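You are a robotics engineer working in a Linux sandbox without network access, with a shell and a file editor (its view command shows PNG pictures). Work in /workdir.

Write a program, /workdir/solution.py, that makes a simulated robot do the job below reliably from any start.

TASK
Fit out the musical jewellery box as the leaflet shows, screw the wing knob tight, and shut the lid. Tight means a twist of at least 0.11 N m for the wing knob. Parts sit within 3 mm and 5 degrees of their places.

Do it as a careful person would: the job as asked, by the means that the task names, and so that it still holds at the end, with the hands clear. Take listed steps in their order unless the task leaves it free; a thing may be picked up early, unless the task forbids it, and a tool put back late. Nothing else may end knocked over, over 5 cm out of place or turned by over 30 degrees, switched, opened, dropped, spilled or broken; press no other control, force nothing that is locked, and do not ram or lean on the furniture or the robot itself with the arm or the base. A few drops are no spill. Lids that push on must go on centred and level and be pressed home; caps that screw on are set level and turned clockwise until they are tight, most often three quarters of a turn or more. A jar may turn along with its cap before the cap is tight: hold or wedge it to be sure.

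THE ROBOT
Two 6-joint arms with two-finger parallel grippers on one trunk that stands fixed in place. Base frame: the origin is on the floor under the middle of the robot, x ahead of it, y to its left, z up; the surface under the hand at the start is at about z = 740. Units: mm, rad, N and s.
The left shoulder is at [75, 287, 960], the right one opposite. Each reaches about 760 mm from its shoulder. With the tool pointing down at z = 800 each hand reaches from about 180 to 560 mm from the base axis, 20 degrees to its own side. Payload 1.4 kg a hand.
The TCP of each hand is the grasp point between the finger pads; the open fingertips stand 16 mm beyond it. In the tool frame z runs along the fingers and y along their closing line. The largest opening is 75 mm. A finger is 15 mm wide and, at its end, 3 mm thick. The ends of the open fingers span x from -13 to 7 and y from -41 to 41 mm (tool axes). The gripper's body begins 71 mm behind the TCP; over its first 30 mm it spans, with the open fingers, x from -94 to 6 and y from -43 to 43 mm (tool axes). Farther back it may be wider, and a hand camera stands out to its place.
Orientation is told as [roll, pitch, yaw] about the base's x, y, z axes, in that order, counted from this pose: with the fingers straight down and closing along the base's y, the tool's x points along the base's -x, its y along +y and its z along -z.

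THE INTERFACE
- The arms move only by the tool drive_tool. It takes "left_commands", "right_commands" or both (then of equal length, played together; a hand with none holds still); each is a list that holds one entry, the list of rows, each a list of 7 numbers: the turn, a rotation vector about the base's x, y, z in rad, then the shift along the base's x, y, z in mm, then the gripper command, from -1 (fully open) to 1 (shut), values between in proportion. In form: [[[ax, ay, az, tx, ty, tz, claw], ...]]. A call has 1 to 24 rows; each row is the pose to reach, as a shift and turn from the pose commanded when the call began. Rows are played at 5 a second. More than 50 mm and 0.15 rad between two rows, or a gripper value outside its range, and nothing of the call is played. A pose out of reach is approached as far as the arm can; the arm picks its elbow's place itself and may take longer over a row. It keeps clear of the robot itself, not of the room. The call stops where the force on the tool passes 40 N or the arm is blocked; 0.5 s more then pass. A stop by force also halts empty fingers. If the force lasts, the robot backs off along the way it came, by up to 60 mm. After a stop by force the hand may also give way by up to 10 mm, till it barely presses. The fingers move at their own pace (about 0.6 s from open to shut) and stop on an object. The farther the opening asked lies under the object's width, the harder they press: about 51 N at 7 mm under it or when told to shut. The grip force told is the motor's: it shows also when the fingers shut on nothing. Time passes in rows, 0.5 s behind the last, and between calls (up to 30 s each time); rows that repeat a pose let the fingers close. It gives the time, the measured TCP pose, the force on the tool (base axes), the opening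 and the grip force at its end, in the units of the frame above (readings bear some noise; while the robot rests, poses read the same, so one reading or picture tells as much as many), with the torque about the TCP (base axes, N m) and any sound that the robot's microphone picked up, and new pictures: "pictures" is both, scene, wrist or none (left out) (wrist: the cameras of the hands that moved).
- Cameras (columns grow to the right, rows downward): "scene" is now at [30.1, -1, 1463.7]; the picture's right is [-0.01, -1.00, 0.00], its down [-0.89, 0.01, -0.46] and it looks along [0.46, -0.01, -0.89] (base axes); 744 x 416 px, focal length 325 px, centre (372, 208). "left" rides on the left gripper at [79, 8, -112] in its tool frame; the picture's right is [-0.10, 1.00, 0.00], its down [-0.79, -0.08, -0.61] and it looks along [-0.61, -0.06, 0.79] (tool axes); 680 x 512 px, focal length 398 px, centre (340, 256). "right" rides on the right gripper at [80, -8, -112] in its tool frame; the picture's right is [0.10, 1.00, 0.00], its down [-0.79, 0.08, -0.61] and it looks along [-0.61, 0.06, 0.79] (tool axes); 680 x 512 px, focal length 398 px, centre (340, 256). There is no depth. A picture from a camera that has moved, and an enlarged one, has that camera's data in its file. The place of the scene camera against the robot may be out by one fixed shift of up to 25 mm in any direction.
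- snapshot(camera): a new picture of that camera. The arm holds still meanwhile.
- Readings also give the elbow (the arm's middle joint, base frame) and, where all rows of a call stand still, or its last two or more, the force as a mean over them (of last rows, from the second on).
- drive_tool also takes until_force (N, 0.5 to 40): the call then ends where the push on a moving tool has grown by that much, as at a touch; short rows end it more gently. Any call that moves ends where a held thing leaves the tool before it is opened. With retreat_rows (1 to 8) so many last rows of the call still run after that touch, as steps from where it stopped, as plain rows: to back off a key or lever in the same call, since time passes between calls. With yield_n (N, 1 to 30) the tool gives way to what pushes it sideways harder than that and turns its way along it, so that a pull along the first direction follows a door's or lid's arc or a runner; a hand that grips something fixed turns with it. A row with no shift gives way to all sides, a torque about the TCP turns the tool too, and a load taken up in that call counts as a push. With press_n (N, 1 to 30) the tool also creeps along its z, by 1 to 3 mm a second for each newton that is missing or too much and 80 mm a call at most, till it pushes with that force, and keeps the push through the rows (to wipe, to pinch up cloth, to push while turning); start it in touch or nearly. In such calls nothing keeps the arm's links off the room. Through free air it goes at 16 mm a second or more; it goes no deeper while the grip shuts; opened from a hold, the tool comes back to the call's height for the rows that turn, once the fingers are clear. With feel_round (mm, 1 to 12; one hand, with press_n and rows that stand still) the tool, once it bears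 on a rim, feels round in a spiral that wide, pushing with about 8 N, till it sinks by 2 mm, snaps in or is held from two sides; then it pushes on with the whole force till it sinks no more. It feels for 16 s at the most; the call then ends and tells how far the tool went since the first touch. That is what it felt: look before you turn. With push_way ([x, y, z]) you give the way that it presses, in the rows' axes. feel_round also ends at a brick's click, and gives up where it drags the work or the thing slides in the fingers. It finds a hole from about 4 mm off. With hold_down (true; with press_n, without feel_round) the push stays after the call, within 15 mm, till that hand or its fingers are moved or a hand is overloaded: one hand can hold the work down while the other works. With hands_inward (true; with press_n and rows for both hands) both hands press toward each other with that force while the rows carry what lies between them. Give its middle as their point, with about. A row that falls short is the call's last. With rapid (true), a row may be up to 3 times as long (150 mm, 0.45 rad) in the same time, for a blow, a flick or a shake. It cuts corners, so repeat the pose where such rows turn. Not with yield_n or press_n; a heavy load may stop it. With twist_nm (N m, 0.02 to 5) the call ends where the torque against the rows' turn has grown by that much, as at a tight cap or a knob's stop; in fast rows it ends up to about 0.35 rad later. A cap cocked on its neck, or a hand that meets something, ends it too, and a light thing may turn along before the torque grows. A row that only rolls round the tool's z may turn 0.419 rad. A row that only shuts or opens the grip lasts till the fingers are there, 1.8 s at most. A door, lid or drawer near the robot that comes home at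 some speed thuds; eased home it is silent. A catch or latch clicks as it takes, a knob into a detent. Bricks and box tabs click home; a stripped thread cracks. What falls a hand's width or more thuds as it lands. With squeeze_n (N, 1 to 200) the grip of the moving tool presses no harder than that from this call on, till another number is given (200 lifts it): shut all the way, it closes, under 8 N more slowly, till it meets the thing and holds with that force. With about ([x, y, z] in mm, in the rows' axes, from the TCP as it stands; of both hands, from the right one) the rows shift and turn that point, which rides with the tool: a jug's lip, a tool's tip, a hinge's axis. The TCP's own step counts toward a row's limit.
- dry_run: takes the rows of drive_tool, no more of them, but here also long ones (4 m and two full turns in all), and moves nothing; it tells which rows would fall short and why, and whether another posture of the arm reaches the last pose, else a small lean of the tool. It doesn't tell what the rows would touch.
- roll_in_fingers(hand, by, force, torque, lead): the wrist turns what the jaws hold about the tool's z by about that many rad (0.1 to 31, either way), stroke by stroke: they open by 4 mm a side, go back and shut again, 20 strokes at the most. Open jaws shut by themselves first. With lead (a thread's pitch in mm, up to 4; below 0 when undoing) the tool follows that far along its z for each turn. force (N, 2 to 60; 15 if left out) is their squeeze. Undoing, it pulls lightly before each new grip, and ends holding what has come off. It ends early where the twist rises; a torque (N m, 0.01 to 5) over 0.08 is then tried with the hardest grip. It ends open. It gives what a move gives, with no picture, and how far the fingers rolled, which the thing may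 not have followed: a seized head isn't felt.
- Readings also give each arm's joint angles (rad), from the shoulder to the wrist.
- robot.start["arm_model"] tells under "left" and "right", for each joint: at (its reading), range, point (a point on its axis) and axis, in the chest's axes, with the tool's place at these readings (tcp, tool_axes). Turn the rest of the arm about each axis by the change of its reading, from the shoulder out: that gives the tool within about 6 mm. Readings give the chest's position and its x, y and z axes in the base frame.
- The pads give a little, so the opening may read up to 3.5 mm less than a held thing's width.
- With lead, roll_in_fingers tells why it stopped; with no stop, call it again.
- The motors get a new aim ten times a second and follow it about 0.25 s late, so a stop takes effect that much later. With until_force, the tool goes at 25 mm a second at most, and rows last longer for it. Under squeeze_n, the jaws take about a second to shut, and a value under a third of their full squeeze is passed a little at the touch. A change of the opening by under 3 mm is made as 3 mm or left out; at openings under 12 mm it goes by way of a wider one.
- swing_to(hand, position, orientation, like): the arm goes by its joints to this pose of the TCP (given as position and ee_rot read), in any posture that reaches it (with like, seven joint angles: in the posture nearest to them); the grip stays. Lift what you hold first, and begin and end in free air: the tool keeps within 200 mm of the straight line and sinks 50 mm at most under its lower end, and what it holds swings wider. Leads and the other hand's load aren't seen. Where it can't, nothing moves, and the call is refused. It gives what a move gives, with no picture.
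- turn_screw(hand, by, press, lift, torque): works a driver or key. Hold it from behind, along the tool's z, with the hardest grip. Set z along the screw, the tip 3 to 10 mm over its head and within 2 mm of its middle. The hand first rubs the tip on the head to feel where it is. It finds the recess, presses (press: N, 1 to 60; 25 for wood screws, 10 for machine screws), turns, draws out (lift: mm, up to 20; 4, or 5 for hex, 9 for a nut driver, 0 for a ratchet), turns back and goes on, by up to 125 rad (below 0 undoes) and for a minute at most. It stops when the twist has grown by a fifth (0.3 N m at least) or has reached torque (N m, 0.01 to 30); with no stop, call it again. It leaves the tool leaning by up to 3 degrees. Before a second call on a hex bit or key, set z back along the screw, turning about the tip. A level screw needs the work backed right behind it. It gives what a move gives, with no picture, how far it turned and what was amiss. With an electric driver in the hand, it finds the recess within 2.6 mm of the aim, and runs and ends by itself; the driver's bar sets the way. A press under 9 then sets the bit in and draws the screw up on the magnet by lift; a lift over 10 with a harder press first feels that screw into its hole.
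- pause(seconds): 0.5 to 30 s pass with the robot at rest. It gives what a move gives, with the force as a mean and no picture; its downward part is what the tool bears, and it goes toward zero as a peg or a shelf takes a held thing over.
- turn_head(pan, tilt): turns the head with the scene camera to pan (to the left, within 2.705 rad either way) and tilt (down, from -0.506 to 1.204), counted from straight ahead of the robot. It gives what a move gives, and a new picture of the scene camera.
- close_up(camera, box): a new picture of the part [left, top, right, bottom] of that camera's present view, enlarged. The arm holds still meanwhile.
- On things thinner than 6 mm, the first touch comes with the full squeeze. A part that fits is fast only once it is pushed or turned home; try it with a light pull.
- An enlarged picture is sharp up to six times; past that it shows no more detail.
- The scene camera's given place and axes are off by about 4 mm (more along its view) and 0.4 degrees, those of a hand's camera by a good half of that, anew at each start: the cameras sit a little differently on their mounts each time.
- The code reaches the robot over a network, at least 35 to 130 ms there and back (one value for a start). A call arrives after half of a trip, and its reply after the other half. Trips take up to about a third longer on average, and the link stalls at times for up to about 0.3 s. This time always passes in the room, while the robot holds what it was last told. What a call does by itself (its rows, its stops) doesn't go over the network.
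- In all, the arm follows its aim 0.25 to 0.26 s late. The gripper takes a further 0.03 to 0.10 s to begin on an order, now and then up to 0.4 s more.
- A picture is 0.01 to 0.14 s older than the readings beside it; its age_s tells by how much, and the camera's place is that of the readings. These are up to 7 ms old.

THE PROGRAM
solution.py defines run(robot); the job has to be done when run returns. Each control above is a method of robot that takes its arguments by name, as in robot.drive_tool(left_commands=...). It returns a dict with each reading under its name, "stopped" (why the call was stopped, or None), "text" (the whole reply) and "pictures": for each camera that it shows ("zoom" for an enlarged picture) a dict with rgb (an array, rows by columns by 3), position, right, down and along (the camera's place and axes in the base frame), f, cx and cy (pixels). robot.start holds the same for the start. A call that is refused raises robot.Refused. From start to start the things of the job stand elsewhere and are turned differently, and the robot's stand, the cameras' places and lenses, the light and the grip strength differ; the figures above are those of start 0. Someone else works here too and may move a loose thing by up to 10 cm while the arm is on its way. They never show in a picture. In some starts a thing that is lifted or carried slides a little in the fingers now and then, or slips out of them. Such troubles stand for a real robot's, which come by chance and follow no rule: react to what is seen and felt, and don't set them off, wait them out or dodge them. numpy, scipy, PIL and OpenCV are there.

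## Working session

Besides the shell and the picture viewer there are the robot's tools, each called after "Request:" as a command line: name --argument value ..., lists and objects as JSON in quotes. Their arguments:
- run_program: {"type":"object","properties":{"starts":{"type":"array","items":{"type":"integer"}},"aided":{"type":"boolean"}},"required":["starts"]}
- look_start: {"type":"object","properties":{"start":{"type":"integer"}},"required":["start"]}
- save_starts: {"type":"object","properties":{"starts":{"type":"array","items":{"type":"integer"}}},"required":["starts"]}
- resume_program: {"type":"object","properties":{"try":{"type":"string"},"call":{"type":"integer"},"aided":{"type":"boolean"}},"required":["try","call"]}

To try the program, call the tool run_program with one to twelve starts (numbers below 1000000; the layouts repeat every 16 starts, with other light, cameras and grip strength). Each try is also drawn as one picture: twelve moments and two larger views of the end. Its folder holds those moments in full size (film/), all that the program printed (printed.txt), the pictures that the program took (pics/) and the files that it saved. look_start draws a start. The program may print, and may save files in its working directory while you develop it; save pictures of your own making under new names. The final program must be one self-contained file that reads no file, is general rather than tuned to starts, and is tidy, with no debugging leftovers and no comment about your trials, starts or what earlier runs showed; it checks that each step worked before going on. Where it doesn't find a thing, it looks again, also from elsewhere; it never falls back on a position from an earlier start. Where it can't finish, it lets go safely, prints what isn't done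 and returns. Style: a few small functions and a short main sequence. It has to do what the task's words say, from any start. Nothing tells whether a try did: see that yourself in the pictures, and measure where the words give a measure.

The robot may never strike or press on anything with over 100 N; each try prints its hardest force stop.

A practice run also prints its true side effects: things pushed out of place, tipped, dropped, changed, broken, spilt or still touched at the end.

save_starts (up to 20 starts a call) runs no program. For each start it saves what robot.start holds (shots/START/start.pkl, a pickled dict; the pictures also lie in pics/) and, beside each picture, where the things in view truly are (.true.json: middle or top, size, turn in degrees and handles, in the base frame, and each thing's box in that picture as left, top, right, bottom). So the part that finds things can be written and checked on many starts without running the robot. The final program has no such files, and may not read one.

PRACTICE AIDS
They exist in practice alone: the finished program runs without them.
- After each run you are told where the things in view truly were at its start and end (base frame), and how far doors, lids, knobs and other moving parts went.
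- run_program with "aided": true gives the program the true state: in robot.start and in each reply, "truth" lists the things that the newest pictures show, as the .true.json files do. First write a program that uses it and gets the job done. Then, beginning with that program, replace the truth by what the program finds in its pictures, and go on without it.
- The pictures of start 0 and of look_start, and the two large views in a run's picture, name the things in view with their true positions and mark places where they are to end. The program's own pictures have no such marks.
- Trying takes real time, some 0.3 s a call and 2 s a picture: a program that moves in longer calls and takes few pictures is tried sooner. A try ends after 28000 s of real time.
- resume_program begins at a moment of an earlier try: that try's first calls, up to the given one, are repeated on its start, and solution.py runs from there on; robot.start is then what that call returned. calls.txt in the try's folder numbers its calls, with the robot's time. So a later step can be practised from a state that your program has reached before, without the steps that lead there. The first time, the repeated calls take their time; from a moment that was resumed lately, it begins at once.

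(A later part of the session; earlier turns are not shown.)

View /tmp/a.png

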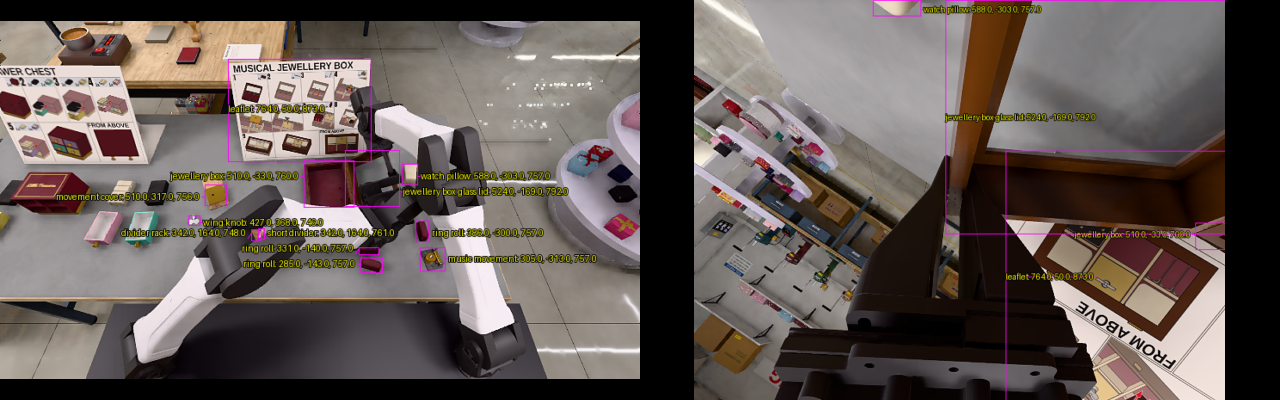

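```bash
cd /workdir; wc -l src/*.py dev/link.py; cat build.sh; cat src/a_geom.py src/b_shape.py src/c_fit.py
```

```text
   71 src/a_geom.py
   97 src/b_shape.py
  187 src/c_fit.py
   76 src/d_models.py
   62 src/e_arm.py
   76 src/e_kit.py
  193 src/f_hand.py
  164 src/g_find.py
   62 src/h_plan.py
  164 src/i_bench.py
  272 src/j_moves.py
   78 src/k_knob.py
  269 src/l_lid.py
   94 src/m_main.py
   68 dev/link.py
 1933 total
#!/bin/bash
cd /workdir; cat src/*.py dev/link.py "$@" > solution.py; python3 -c "import ast;ast.parse(open('/workdir/solution.py').read())"
from dataclasses import dataclass, replace
from functools import cache, partial
from itertools import islice, pairwise, product, takewhile

import cv2
import numpy as np
from scipy import ndimage
from scipy.spatial import ConvexHull
from scipy.spatial.transform import Rotation

TABLE = 740.0
DEG = np.pi / 180
BOTH = (1, -1)


# ---------------------------------------------------------------- poses

def move(x=0.0, y=0.0, z=0.0):
    T = np.eye(4)
    T[:3, 3] = x, y, z
    return T


def turn(axis, angle):
    i, j = {'x': (1, 2), 'y': (2, 0), 'z': (0, 1)}[axis]
    T = np.eye(4)
    T[i, i] = T[j, j] = np.cos(angle)
    T[j, i], T[i, j] = np.sin(angle), -np.sin(angle)
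    return T


def inv(T):
    M = np.eye(4)
    M[:3, :3], M[:3, 3] = T[:3, :3].T, -T[:3, :3].T @ T[:3, 3]
    return M


def apply(T, points):
    return np.asarray(points, float) @ T[:3, :3].T + T[:3, 3]


def nudge(T, d):
    """T shifted by d[:3] and turned about its own origin by d[3:], both in the outer axes."""
    M = T.copy()
    M[:3, :3] = Rotation.from_rotvec(d[3:]).as_matrix() @ T[:3, :3]
    M[:3, 3] += d[:3]
    return M


def between(A, B):
    """The nudge that takes A to B."""
    return np.r_[B[:3, 3] - A[:3, 3], Rotation.from_matrix(B[:3, :3] @ A[:3, :3].T).as_rotvec()]


def raised(T, height):
    return move(z=height) @ T


def heading(T):
    return np.arctan2(T[1, 0], T[0, 0])


def flat(x, y, yaw, z=TABLE):
    return move(x, y, z) @ turn('z', yaw)


def norm(v):
    return float(np.linalg.norm(v))


DOWN = turn('y', np.pi)


# ---------------------------------------------------------------- shapes

def block(x0, x1, y0, y1, z0, z1):
    return np.array([(x, y, z) for x in (x0, x1) for y in (y0, y1) for z in (z0, z1)], float)


def lathe(profile, x=0.0, y=0.0, sides=24):
    """An upright round body from (radius, height) pairs."""
    a = np.arange(sides) * 2 * np.pi / sides
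    return np.array([(x + r * np.cos(t), y + r * np.sin(t), z) for r, z in profile for t in a])


def slab(length, width, radius, profile, sides=4):
    """A body with a rounded oblong plan from (inset, height) pairs."""
    points = []
    for k, (sx, sy) in enumerate(((1, 1), (-1, 1), (-1, -1), (1, -1))):
        for a in (k + np.linspace(0, 1, sides + 1)) * np.pi / 2:
            points += [(sx * (length / 2 - radius) + (radius - inset) * np.cos(a),
                        sy * (width / 2 - radius) + (radius - inset) * np.sin(a), z) for inset, z in profile]
    return np.array(points)


def disc(radius, x, y, z, sides=16):
    """A hole or a dot, of which only the rim matters."""
    return lathe([(radius, z), (radius, z + 0.05)], x, y, sides)


def plank(corners, thickness=5.1):
    return np.array([(x, y, z) for x, z in corners for y in (-thickness / 2, thickness / 2)])


def rounding(radius, z, way):
    """The (inset, height) pairs of a rounded top (way 1) or bottom (way -1)."""
    return [(radius * (1 - np.cos(a)), z - way * radius * (1 - np.sin(a))) for a in np.linspace(0, np.pi / 2, 4)]


class Shape:
    """A union of convex solids, with points spread along their edges."""

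    def __init__(self, solids, step=2.0, crease=35):
        self.solids, self.step, self.crease, self.planes, rows = solids, step, crease, [], []
        self.corners = np.vstack(solids)
        self.radius = np.hypot(*self.corners[:, :2].T).max()
        first = 0
        for corners in solids:
            hull = ConvexHull(corners)
            self.planes.append(np.unique(hull.equations.round(5), axis=0))
            for i, others in enumerate(hull.neighbors):
                for k, j in enumerate(others):
                    n1, n2 = hull.equations[i, :3], hull.equations[j, :3]
                    if i < j and n1 @ n2 < 0.99999:
                        a, b = np.delete(hull.simplices[i], k)
                        n = max(1, round(norm(corners[b] - corners[a]) / step))
                        rows += [(first + a, first + b, (m + 0.5) / n, *n1, *n2) for m in range(n)]
            first += len(corners)
        rows = np.array(rows)
        self.ends, self.share = rows[:, :2].astype(int), rows[:, 2:3]
        a, b = self.corners[self.ends[:, 0]], self.corners[self.ends[:, 1]]
        self.points = a + (b - a) * self.share
        self.along = (b - a) / np.linalg.norm(b - a, axis=1, keepdims=True)
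        self.n1, self.n2 = rows[:, 3:6], rows[:, 6:9]
        self.sharp = (self.n1 * self.n2).sum(1) < np.cos(crease * DEG)
        touching = sum(((self.points @ p[:, :3].T + p[:, 3]).max(1) < 0.02).astype(int) for p in self.planes)
        self.free = touching < 2

    def hides(self, eye, points, margin=-0.05):
        """Which points lie behind or in the shape, grown by margin, as seen from eye."""
        hidden = np.zeros(len(points), bool)
        for p in self.planes:
            at_eye = p[:, :3] @ eye + p[:, 3] - margin
            at_point = points @ p[:, :3].T + p[:, 3] - margin
            cross = at_eye / (at_eye - at_point + 1e-12)
            enter = np.where((at_eye > 0) & (at_point <= 0), cross, 0).max(1)
            leave = np.where((at_eye <= 0) & (at_point > 0), cross, 1).min(1)
            hidden |= (enter < leave) & ~((at_eye > 0) & (at_point > 0)).any(1)
        return hidden

    def distance(self, points):
        """About how far the nearest of the points lies outside the shape."""
        outside = np.maximum(self.corners.min(0) - points, points - self.corners.max(0)).max(1)
        near = points[outside < 12]
        if not len(near):
            return outside.min()
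        return min(12, *((near @ p[:, :3].T + p[:, 3]).max(1).min() for p in self.planes))

    def edges(self, eye):
        """The numbers of the edge points that show from eye."""
        sight = eye - self.points
        f1, f2 = (sight * self.n1).sum(1) > 0, (sight * self.n2).sum(1) > 0
        found = np.flatnonzero(self.free & ((f1 != f2) | (self.sharp & f1)))
        return found[~self.hides(eye, self.points[found])]


def joined(*placed, step=3.0):
    return Shape([apply(T, solid) for shape, T in placed for solid in shape.solids], step)


# ---------------------------------------------------------------- fitting shapes to pictures

class View:
    """A picture and the pose of its camera."""

    def __init__(self, picture):
        self.rgb, self.f = picture['rgb'], picture['f']
        self.centre = np.array([picture['cx'], picture['cy']]) - 0.5
        self.size = np.array(self.rgb.shape[1::-1])
        self.pose = move(*picture['position'])
        self.pose[:3, :3] = Rotation.from_matrix(np.c_[picture['right'], picture['down'], picture['along']]).as_matrix()
        self.tone = cv2.GaussianBlur(np.log(self.rgb.astype(np.float32) + 20), (0, 0), 0.7)
        self.blockers, self.mask = [], np.ones(self.rgb.shape[:2], bool)

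    @property
    def eye(self):
        return self.pose[:3, 3]

    def project(self, points):
        p = apply(inv(self.pose), points)
        return self.centre + self.f * p[..., :2] / np.maximum(p[..., 2:], 1)

    def on_level(self, pixels, z):
        rays = np.c_[(np.reshape(pixels, (-1, 2)) - self.centre) / self.f, np.ones(np.size(pixels) // 2)]
        rays = rays @ self.pose[:3, :3].T
        return self.eye + rays * (z - self.eye[2]) / rays[:, 2:]

    def shows(self, points, border=4):
        uv = self.project(points)
        seen = ((uv > border) & (uv < self.size - 1 - border)).all(1) & ((points - self.eye) @ self.pose[:3, 2] > 20)
        seen[seen] = self.mask[tuple(uv[seen].astype(int).T[::-1])]
        for shape, T, margin in self.blockers:
            seen[seen] = ~shape.hides(apply(inv(T), self.eye), apply(inv(T), points[seen]), margin)
        return seen

    def silhouette(self, shape, T):
        covered = np.zeros(self.mask.shape, np.uint8)
        for solid in shape.solids:
            cv2.fillConvexPoly(covered, cv2.convexHull(self.project(apply(T, solid)).astype(np.int32)), 1)
        return covered > 0

    def sample(self, uv):
        uv = uv.astype(np.float32)
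        return cv2.remap(self.tone, uv[..., 0], uv[..., 1], cv2.INTER_LINEAR, borderMode=cv2.BORDER_REPLICATE)


def contrast(step):
    """How much two neighbouring tones differ; a change of hue counts more than one of brightness."""
    grey = step.mean(-1, keepdims=True)
    return np.sqrt(grey[..., 0] ** 2 + 3 * ((step - grey) ** 2).sum(-1))


def outline(view, shape, T):
    """The edge points of a posed shape that the view shows: numbers, places, pixels and unit normals."""
    index = shape.edges(apply(inv(T), view.eye))
    index = index[view.shows(apply(T, shape.points[index]))]
    points = apply(T, shape.points[index])
    uv = view.project(points)
    tangent = view.project(points + 0.1 * shape.along[index] @ T[:3, :3].T) - uv
    normal = tangent[:, ::-1] * (1, -1) / (np.linalg.norm(tangent, axis=1, keepdims=True) + 1e-9)
    return index, points, uv, normal


def rarity(normal):
    """Weights, of mean one, that give the few edges in an odd direction their say."""
    sector = np.round(np.arctan2(normal[:, 1], normal[:, 0]) * 8 / np.pi).astype(int) % 8
    counts = np.bincount(sector, minlength=8)
    weight = (counts + np.roll(counts, 1) + np.roll(counts, -1) + 0.03 * len(normal))[sector] ** -0.7
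    return sector, weight / weight.mean()


def edge_profiles(view, uv, normal, reach):
    """Edge strength, from 0 to 1, at whole pixels along each normal."""
    offsets = np.arange(-reach - 2, reach + 3)
    line = uv[:, None] + offsets[:, None] * normal[:, None]
    side = (normal[:, ::-1] * (1, -1))[:, None]
    tones = [view.sample(line + k * side) for k in (-1.5, 0, 1.5)]
    mean = sum(tones) / 3
    across = contrast(mean[:, 2:] - mean[:, :-2]) / 2
    along = contrast(tones[2] - tones[0])[:, 1:-1] / 3
    strength = np.maximum(across - 0.8 * along - 0.006, 0)
    return strength / (strength + 0.03), across


def match_edges(view, uv, normal, reach):
    """For each point, the offset along its normal to the likeliest edge, and how sure that edge is."""
    strength, across = edge_profiles(view, uv, normal, reach)
    peak = (across[:, 1:-1] >= across[:, 2:]) & (across[:, 1:-1] > across[:, :-2])
    offsets = np.arange(-reach, reach + 1)
    merit = peak * strength[:, 1:-1] * np.exp(-0.5 * (offsets / (0.7 * reach)) ** 2)
    best, rows = merit.argmax(1), np.arange(len(uv))
    a, b, c = (across[rows, best + k] for k in range(3))
    fine = np.clip(0.5 * (a - c) / (a - 2 * b + c - 1e-9), -0.5, 0.5)
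    return offsets[best] + fine, (peak * strength[:, 1:-1])[rows, best]


def refine(views, shape, T, spread, reaches=(10, 6, 4, 3, 2), prior=None):
    """Draws a posed shape onto the edges in the views; spread is the prior's doubt in mm and rad.

    Gives the pose, the share of its outline that is borne out, and the pose's information matrix."""
    prior = T if prior is None else prior
    belief = np.diag(1 / np.asarray(spread, float) ** 2)
    support, information = 0.0, belief
    for reach in reaches:
        rows, offsets, sure = [], [], []
        for view in views:
            _, points, uv, normal = outline(view, shape, T)
            if len(uv):
                offset, weight = match_edges(view, uv, normal, reach)
                local = apply(inv(view.pose), points)
                slope = np.c_[normal, -(normal * local[:, :2]).sum(1) / local[:, 2]] * view.f / local[:, 2:]
                slope = slope @ view.pose[:3, :3].T
                rows.append(np.c_[slope, np.cross(points - T[:3, 3], slope)])
                offsets.append(offset)
                sure.append(weight * rarity(normal)[1])
        if sum(map(len, rows)) < 10:
            return T, 0.0, belief
        rows, offsets, sure = np.vstack(rows), np.concatenate(offsets), np.concatenate(sure)
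        d, back = np.zeros(6), between(T, prior)
        for scale in reach * np.array([0.7, 0.45, 0.3, 0.22]):
            weight = sure / (1 + ((offsets - rows @ d) / scale) ** 2) ** 2 / max(1.0, 2 * scale) ** 2
            information = belief + rows.T @ (rows * weight[:, None])
            d = np.linalg.solve(information, rows.T @ (weight * offsets) + belief @ back)
        support = float(np.mean(sure * np.exp(-0.5 * (offsets - rows @ d) ** 2)))
        T = nudge(T, d)
    return T, support, information


def slide_onto(view, shape, T, reach, turns=(0.0,), grain=1.2, keep=3):
    """The best few poses among those that are T slid across the view and turned about the vertical."""
    poses = [nudge(T, np.array([0, 0, 0, 0, 0, angle])) for angle in turns]
    drawn = [(M, *outline(view, shape, M)[1:]) for M in poses]
    drawn = [item for item in drawn if len(item[1]) > 10]
    if not drawn:
        return []
    scale = view.f / np.mean([apply(inv(view.pose), points)[:, 2].mean() for _, points, _, _ in drawn])
    cell = max(1.0, grain * scale)
    n = int(np.ceil(reach * scale / cell))
    spanned = np.vstack([uv for _, _, uv, _ in drawn])
    corner = spanned.min(0) - (n + 2) * cell
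    grid = corner + cell * np.moveaxis(np.indices((np.ptp(spanned, axis=0) / cell).astype(int) + 2 * n + 6), 0, -1)
    grid = grid.transpose(1, 0, 2).astype(np.float32)
    tone = cv2.remap(cv2.GaussianBlur(view.tone, (0, 0), 0.45 * cell), grid, None, cv2.INTER_LINEAR)
    seen = ndimage.minimum_filter(cv2.remap(view.mask.astype(np.uint8), grid, None, cv2.INTER_NEAREST), 5) > 0
    gy, gx = np.gradient(tone, axis=(0, 1))
    slopes = np.array([contrast(gx * np.cos(a) + gy * np.sin(a)) for a in np.arange(8) * np.pi / 8])
    maps = np.maximum(slopes - np.roll(slopes, 4, 0) - 0.006, 0)
    maps = np.where(seen, maps / (maps + 0.04), 0.2).astype(np.float32)
    windows = np.lib.stride_tricks.sliding_window_view(maps, (2 * n + 1, 2 * n + 1), (1, 2))
    found = []
    for M, _, uv, normal in drawn:
        thin = 1 + len(uv) // 300
        col, row = (np.round((uv[::thin] - corner) / cell).astype(int) - n).T
        sector, weight = rarity(normal[::thin])
        score = np.average(windows[sector, row, col], axis=0, weights=weight)
        for r, c in np.argwhere((score == ndimage.maximum_filter(score, 5)) & (score > 0.75 * score.max())):
            found.append((score[r, c], move(*view.pose[:3, :2] @ (c - n, r - n) * cell / scale) @ M))
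    return [M for _, M in sorted(found, key=lambda item: -item[0])[:keep]]


def locate(view, shape, T, spread, reach, variants=((0,) * 6,)):
    """The best fit of a shape within reach mm of T, or of T nudged by one of the variants, and its support."""
    def best(guesses):
        rough = sorted((refine([view], shape, M, spread, (9, 6, 4), T) for M in guesses), key=lambda fit: -fit[1])
        return max((refine([view], shape, M, spread, (4, 3, 2, 2), T) for M, _, _ in rough[:3]), key=lambda fit: fit[1])

    grain = max(0.8, shape.radius / 60)
    starts = [nudge(T, np.array(d)) for d in variants]
    fit = best([T] + [M for start in starts for M in slide_onto(view, shape, start, reach, grain=grain, keep=2)])
    for _ in range(3):
        rival = best(neighbours(view, shape, fit[0], fit[2])) if fit[1] else fit
        if rival[1] < fit[1] + 0.01:
            break
        fit = rival
    return fit[:2]


def neighbours(view, shape, T, information):
    """Poses that put the outline some pixels away, since a fit may have caught on an edge next to the right one."""
    _, points, uv, normal = outline(view, shape, T)
    units = np.array([1, 1, 1, *[1 / shape.radius] * 3])
    for way in np.linalg.eigh(information * units * units[:, None])[1].T * units:
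        moved = view.project(apply(nudge(T, way) @ inv(T), points)) - uv
        size = min(1 / (np.sqrt(np.mean((moved * normal).sum(1) ** 2)) + 1e-6), 0.012 * shape.radius + 0.2)
        yield from (nudge(T, pixels * size * way) for pixels in (-12, -5, 5, 12))
```

```bash
cd /workdir; cat src/d_models.py src/e_arm.py src/e_kit.py
```

```text
# ---------------------------------------------------------------- the gripper and the kit

TIP = 15.7
FINGER = ((TIP, -5.9, 6.2, 2.68), (-14.1, -27.6, 8.5, 6.1), (-51.3, -51.3, 8.5, 21.5), (-69, -64, 8.5, 21.6))
RAIL = block(-94, 4, -58, 58, -80, -66)


def fingers(gap, sections=FINGER):
    """Both fingers in the tool frame, from their sections: z, least x, greatest x and thickness."""
    rings = [[(x, gap / 2 + y, z) for x, y in ((a, 0), (b, 0), (b, thick), (a, 0.8 * thick))]
             for z, a, b, thick in sections]
    return [np.array(p + q) * (1, side, 1) for side in (1, -1) for p, q in zip(rings, rings[1:])]


@cache
def gripper(gap):
    """The fingers, and with some room to spare the rail, the wrist and the camera."""
    return Shape(fingers(gap) + [block(-96, 11, -gap / 2 - 26, gap / 2 + 26, -80, -66), block(-98, 10, -58, 58, -108, -76),
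                                 lathe([(42, -108), (62, -140), (62, -240)], -44, 0, 10),
                                 block(0, 108, -25, 25, -142, -106)], step=8)


HINGE = move(0, 67.45, 34)
BOX = Shape([block(-105, 105, -60, 60, 0, 6)]
            + [block(-112, 112, 60 * s, 67 * s, 0, 34) for s in BOTH]
            + [block(105 * s, 112 * s, -60, 60, 0, 34) for s in BOTH]
            + [block(a, b, 57 * s, 60 * s, 6, 31) for s in BOTH for a, b in ((-102, -38.2), (-31.8, 31.8), (38.2, 102))]
            + [block(102 * s, 105 * s, 3.2 * t, 60 * t, 6, 31) for s in BOTH for t in BOTH]
            + [lathe([(2.3, 6), (2.3, 13.3), (1.5, 17.3)], 21 * s, 37.5, 12) for s in BOTH]
            + [lathe([(1.8, 71.3 * s - 10), (1.8, 71.3 * s + 10)], 35, 67, 12)[:, ::-1] for s in BOTH], step=3)
LID = Shape([block(-112, 112, a, b, 0, 33) for a, b in ((-134.45, -127.55), (-7.3, -0.45))]
            + [block(105 * s, 112 * s, -127.55, -7.3, 0, 33) for s in BOTH]
            + [block(-105, 105, a, b, 29.6, 33) for a, b in ((-127.55, -117.6), (-17.5, -7.3))]
            + [block(95.2 * s, 105 * s, -117.6, -17.5, 29.6, 33) for s in BOTH], step=4)


def lid_at(angle):
    return HINGE @ turn('x', -angle)


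@cache
def with_lid(angle):
    return joined((BOX, move()), (LID, lid_at(angle)))


OPEN_BOX = with_lid(np.pi)
CONTENTS = Shape([block(-104, 104, -59, 59, 0, 37.5), block(-14, 14, 24, 51, 37.5, 60)], 10)
LONG_DIVIDER = Shape([plank([(-102.8, 0), (102.8, 0), (104.6, 1.8), (104.6, 12.5), (-104.6, 12.5), (-104.6, 1.8)]),
                      plank([(31.9, 12.5), (31.9, 23.5), (30.7, 26), (-30.7, 26), (-31.9, 23.5), (-31.9, 12.5)])]
                     + [plank([(38.1, 12.5), (104.6, 12.5), (104.6, 26), (39.3, 26), (38.1, 23.5)]) * (s, 1, 1)
                        for s in BOTH], step=1.5)
SHORT_DIVIDER = Shape([plank([(-59.5, 13.3), (59.5, 13.3), (59.5, 26), (-59.5, 26)])]
                      + [plank([(3, 0), (57.7, 0), (59.5, 1.8), (59.5, 13.3), (3, 13.3)]) * (s, 1, 1) for s in BOTH],
                      step=1.5)
RACK = Shape([block(-45, 45, -62.5, 62.5, 0, 8)]
             + [block(-45, 45, y + 3.1 * s, y + 9.1 * s, 8, 15) for y in (-45, 0, 45) for s in BOTH], step=3)
MOVEMENT = Shape([slab(56, 44, 2, [(0, 0), (0, 4)], 2), lathe([(13, 4), (13, 22), (12, 23)], 0, 8),
                  lathe([(2.55, 23), (2.55, 34), (1.7, 35)], 0, 8, 12),
                  lathe([(5.55, -16.7), (5.55, 16.7)], 11.7, -14.4, 16)[:, ::-1]]
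                 + [disc(3, 21 * s, 8, 4) for s in BOTH]
                 + [block(18.9 * s, 23.1 * s, -20, -9, 4, 22.9) for s in BOTH], step=1.5)
COVER = Shape([slab(62, 52.4, 2.2, [(0, 0), (0, 4.8)], 2), disc(3.4, 0, 8, 4.8)], step=1.5)
KNOB = Shape([lathe([(6, 0), (6, 12), (5, 13)]), disc(2.85, 0, 0, -0.05, 12), block(-8.5, 8.5, -2, 2, 13.1, 22)]
             + [lathe([(7.5, -2.03), (7.5, 2.03)], 8.5 * s, 18.5)[:, [0, 2, 1]] for s in BOTH], step=1)
ROLL = Shape([slab(20.7, 53, 2, [(0, 0), (0, 17.6)], 2), slab(20.7, 53.3, 9.5, [(0, 17.6)] + rounding(6, 31.5, 1), 3)],
             step=1.5, crease=170)
PILLOW = Shape([slab(62, 49, 8.8, rounding(6.1, 0, -1) + rounding(5.8, 34, 1), 3)], step=2)
PAD = Shape([slab(62, 51.8, 1, [(0, 0), (0, 29.2)], 2)]
            + [disc(1.95, 14.2 * i, 13.2 * j, 29.6, 8) for i in (-1.5, -0.5, 0.5, 1.5) for j in (-1, 0, 1)], step=2)
REST = Shape([slab(130, 60, 1.5, [(0, 0), (0, 5)], 1)], step=3)
LEAFLET = Shape([np.array([(x, y + k, z) for x in (-210, 210) for y, z in ((0, 0), (130, 265)) for k in (0, 4)], float)],
                step=5)
STAND = Shape([block(-200, 167, -430, 430, 805, 875)] + [lathe([(65, 875), (65, 1020)], 60, 300 * s, 12) for s in BOTH],
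              step=15)


# ---------------------------------------------------------------- the arms

SIDE = {'left': -1, 'right': 1}
LOW = np.array([-2.58, -1.53, 0.42, -1.535, 0.035, -2.059])
HIGH = np.array([3.01, 2.05, 3.05, 1.535, 3.106, 2.059])
STRETCHED = np.cos(LOW[2] - np.arctan2(60, 245))  # the cosine of the elbow's least bend
SLACK = np.array([0.0065, 0.018, 0.019, 0.015, 0.013, 0.014])  # rad by which friction holds a joint back
JOLT = np.array([0.003, 0.038, 0.022, 0.022, 0.016, 0.016])  # rad that a short jerk needs to stir a joint
YIELD = np.array([0.12, 0.6, 0.55, 0.55, 0.35, 0.45])  # the share of the rest of the jerk that the joint then moves
STIFFNESS = np.array([80e3, 80e3, 80e3, 10e3, 10e3, 10e3])  # N mm to the rad
WRIST_TO_TCP = move(44, 0, 166.25)


def links(side, q):
    """The frames of the elbow, the forearm's end, the wrist and the tool."""
    s = SIDE[side]
    elbow = move(60, -300 * s, 960) @ turn('z', s * q[0]) @ move(20) @ turn('y', q[1]) @ move(z=264) @ turn('y', q[2])
    forearm = elbow @ move(-60, 0, 245)
    wrist = forearm @ turn('y', q[3]) @ move(z=74) @ turn('x', s * (q[4] - np.pi / 2)) @ turn('z', s * q[5])
    return elbow, forearm, wrist, wrist @ WRIST_TO_TCP


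def forward(side, q):
    return links(side, q)[-1]


def wrist_angles(side, swing, T):
    """The pitch of the whole arm and the last two joint angles that give the tool the orientation of T."""
    s, B = SIDE[side], turn('z', -swing) @ T
    return (np.arctan2(B[0, 2], B[2, 2]) % (2 * np.pi), np.pi / 2 - s * np.arcsin(np.clip(B[1, 2], -1, 1)),
            s * np.arctan2(B[1, 0], B[1, 1]))


def joints(side, T):
    """The joint angles for a tool pose; out of reach, the elbow comes out below its range."""
    s, forearm = SIDE[side], np.hypot(60, 245)
    wrist = (T @ inv(WRIST_TO_TCP))[:3, 3] - (60, -300 * s, 960)
    swing = np.arctan2(wrist[1], wrist[0])
    pitch, lean, roll = wrist_angles(side, swing, T)
    out, up = np.hypot(*wrist[:2]) - 20 - 74 * np.sin(pitch), wrist[2] - 74 * np.cos(pitch)
    c = (out ** 2 + up ** 2 - 264 ** 2 - forearm ** 2) / (2 * 264 * forearm)
    bend = np.arccos(np.clip(c, -1, STRETCHED))
    shoulder = np.arctan2(out, up) - np.arctan2(forearm * np.sin(bend), 264 + forearm * np.cos(bend))
    elbow = bend + np.arctan2(60, 245)
    return np.array([s * swing, shoulder, elbow - 3 * max(c - STRETCHED, 0), pitch - shoulder - elbow, lean, roll])


def leeway(q):
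    """How far the joints are from their limits; a stretched arm and a wrist that is bent square count as at theirs."""
    return float(min((q - LOW).min(), (HIGH - q).min(), (q[2] - 0.55) / 2, (1.45 - abs(q[4] - np.pi / 2)) / 2))


def levers(side, q, point=move()):
    """For each joint, the shift and turn that it gives a point of the tool."""
    return np.array([between(forward(side, q) @ point, forward(side, q + d) @ point) for d in 1e-5 * np.eye(6)]) / 1e-5


def strain(side, q, force):
    """By how much the joints have to be aimed past q for the tool to push with this force."""
    return levers(side, q)[:, :3] @ force / STIFFNESS


# ---------------------------------------------------------------- the job

def pinch(x, y, z, across, width, approach=move()):
    """Fingertips that come down to a point of a thing and close across its x or y on that width."""
    return move(x, y, z) @ approach @ turn('z', np.pi / 2 * (across == 'x')) @ DOWN, width


@dataclass(frozen=True, eq=False)
class Kind:
    """How a sort of thing looks and how it is handled."""
    name: str
    shape: Shape
    colour: str = ''
    patch: float = 0  # the width of its patch of that colour
    share: float = 0  # of its silhouette that has the colour, at least
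    merit: float = 0.47  # of a fit that is believed, at least
    pinches: tuple = ()
    squeeze: float = 50
    entry: float = 28  # the height over its seat at which it first meets the box
    drop: float = 0  # the greatest height over its seat at which it may be let go
    twist: float = 0  # the turn that makes it fast on its seat
    twofold: bool = False  # whether it looks the same after half a turn
    rests: tuple = (move(),)  # the ways in which it lies at the start
    stands: bool = True  # whether it can be set down upright on the table


@dataclass(eq=False)
class Thing:
    kind: Kind
    pose: np.ndarray = None  # None while it isn't known
    holder: 'Thing' = None  # the rack or the box that it is in
    slot: np.ndarray = None  # its pose on the holder
    fallen: bool = False


SOFT = 5  # the squeeze for things that give
JEWEL_BOX = Kind('box', OPEN_BOX, 'walnut', 200, 0.3, 0.42)
LEAFLET_KIND = Kind('leaflet', LEAFLET)
DIVIDER_RACK = Kind('rack', RACK, 'wood', 110, 0.35)
PARTS_REST = Kind('rest', REST, 'wood', 60, 0.2, twofold=True)
LONG = Kind('long divider', LONG_DIVIDER, 'wood', 40, 0.4, 0.55, (pinch(0, 0, 12, 'y', 5.1),), twofold=True, stands=False)
SHORT = Kind('short divider', SHORT_DIVIDER, 'wood', 40, 0.4, 0.55, tuple(pinch(27 * s, 0, 12, 'y', 5.1) for s in BOTH),
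             twofold=True, stands=False)
WORKS = Kind('movement', MOVEMENT, 'brass', 35, 0.12, 0.47, (pinch(0, 8, 14, 'x', 26),), entry=11)
PLATE = Kind('cover', COVER, 'brass', 50, 0.4, 0.55, (pinch(0, 0, 1, 'x', 62),), 25, 12, 6, rests=(move(z=14), move()))
WING_KNOB = Kind('wing knob', KNOB, 'steel', 25, 0.1, 0.43,
                 (pinch(0, 0, 15.5, 'y', 4), pinch(0, -5, 3, 'x', 12, turn('x', -108 * DEG))), 30, 2, twist=80 * DEG,
                 twofold=True, rests=(move(z=9.9) @ turn('x', 108 * DEG), move()))
RING_ROLL = Kind('ring roll', ROLL, 'burgundy', 30, 0.4, 0.56, (pinch(0, 0, 19, 'y', 53), pinch(0, 0, 12, 'x', 20.7)),
                 SOFT, drop=17, twofold=True)
CUSHION = Kind('pillow', PILLOW, 'cream', 50, 0.25, 0.6, (pinch(0, 0, 19, 'y', 49), pinch(0, 0, 19, 'x', 62)),
               SOFT, drop=16, twofold=True)
EARRING_PAD = Kind('earring pad', PAD, 'black', 55, 0.5, 0.5, (pinch(0, 0, 19, 'y', 51.8), pinch(0, 0, 19, 'x', 62)),
                   SOFT, drop=16, twofold=True)

FLOOR = 6.2
SEATS = [(LONG, move(z=FLOOR)), *((SHORT, flat(35 * s, 0, np.pi / 2, FLOOR)) for s in BOTH), (WORKS, move(0, 29.5, FLOOR)),
         (PLATE, move(0, 29.5, 29.2)), (WING_KNOB, move(0, 37.5, 40)),
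         *((RING_ROLL, move(x, -29.7, FLOOR)) for x in (-91, -48.6, -69.8)), (EARRING_PAD, move(69.8, -29.7, FLOOR)),
         *((CUSHION, move(69.8 * s, 29.7, FLOOR)) for s in (-1, 1))]


def laden(thing, things):
    """The shape of a thing together with the dividers that are in it."""
    riders = [(t.kind.shape, t.slot) for t in things if t.holder is thing and t.kind in (LONG, SHORT)]
    return joined((thing.kind.shape, move()), *riders) if riders else thing.kind.shape


def kit():
    """The things on the table, the box first."""
    rack = Thing(DIVIDER_RACK)
    return [Thing(JEWEL_BOX), Thing(LEAFLET_KIND), rack,
            *(Thing(kind, holder=rack, slot=move(0, y, 8.05)) for kind, y in ((LONG, 45), (SHORT, 0), (SHORT, -45))),
            *map(Thing, (PARTS_REST, PLATE, WORKS, CUSHION, CUSHION, EARRING_PAD, *[RING_ROLL] * 3, WING_KNOB))]
```

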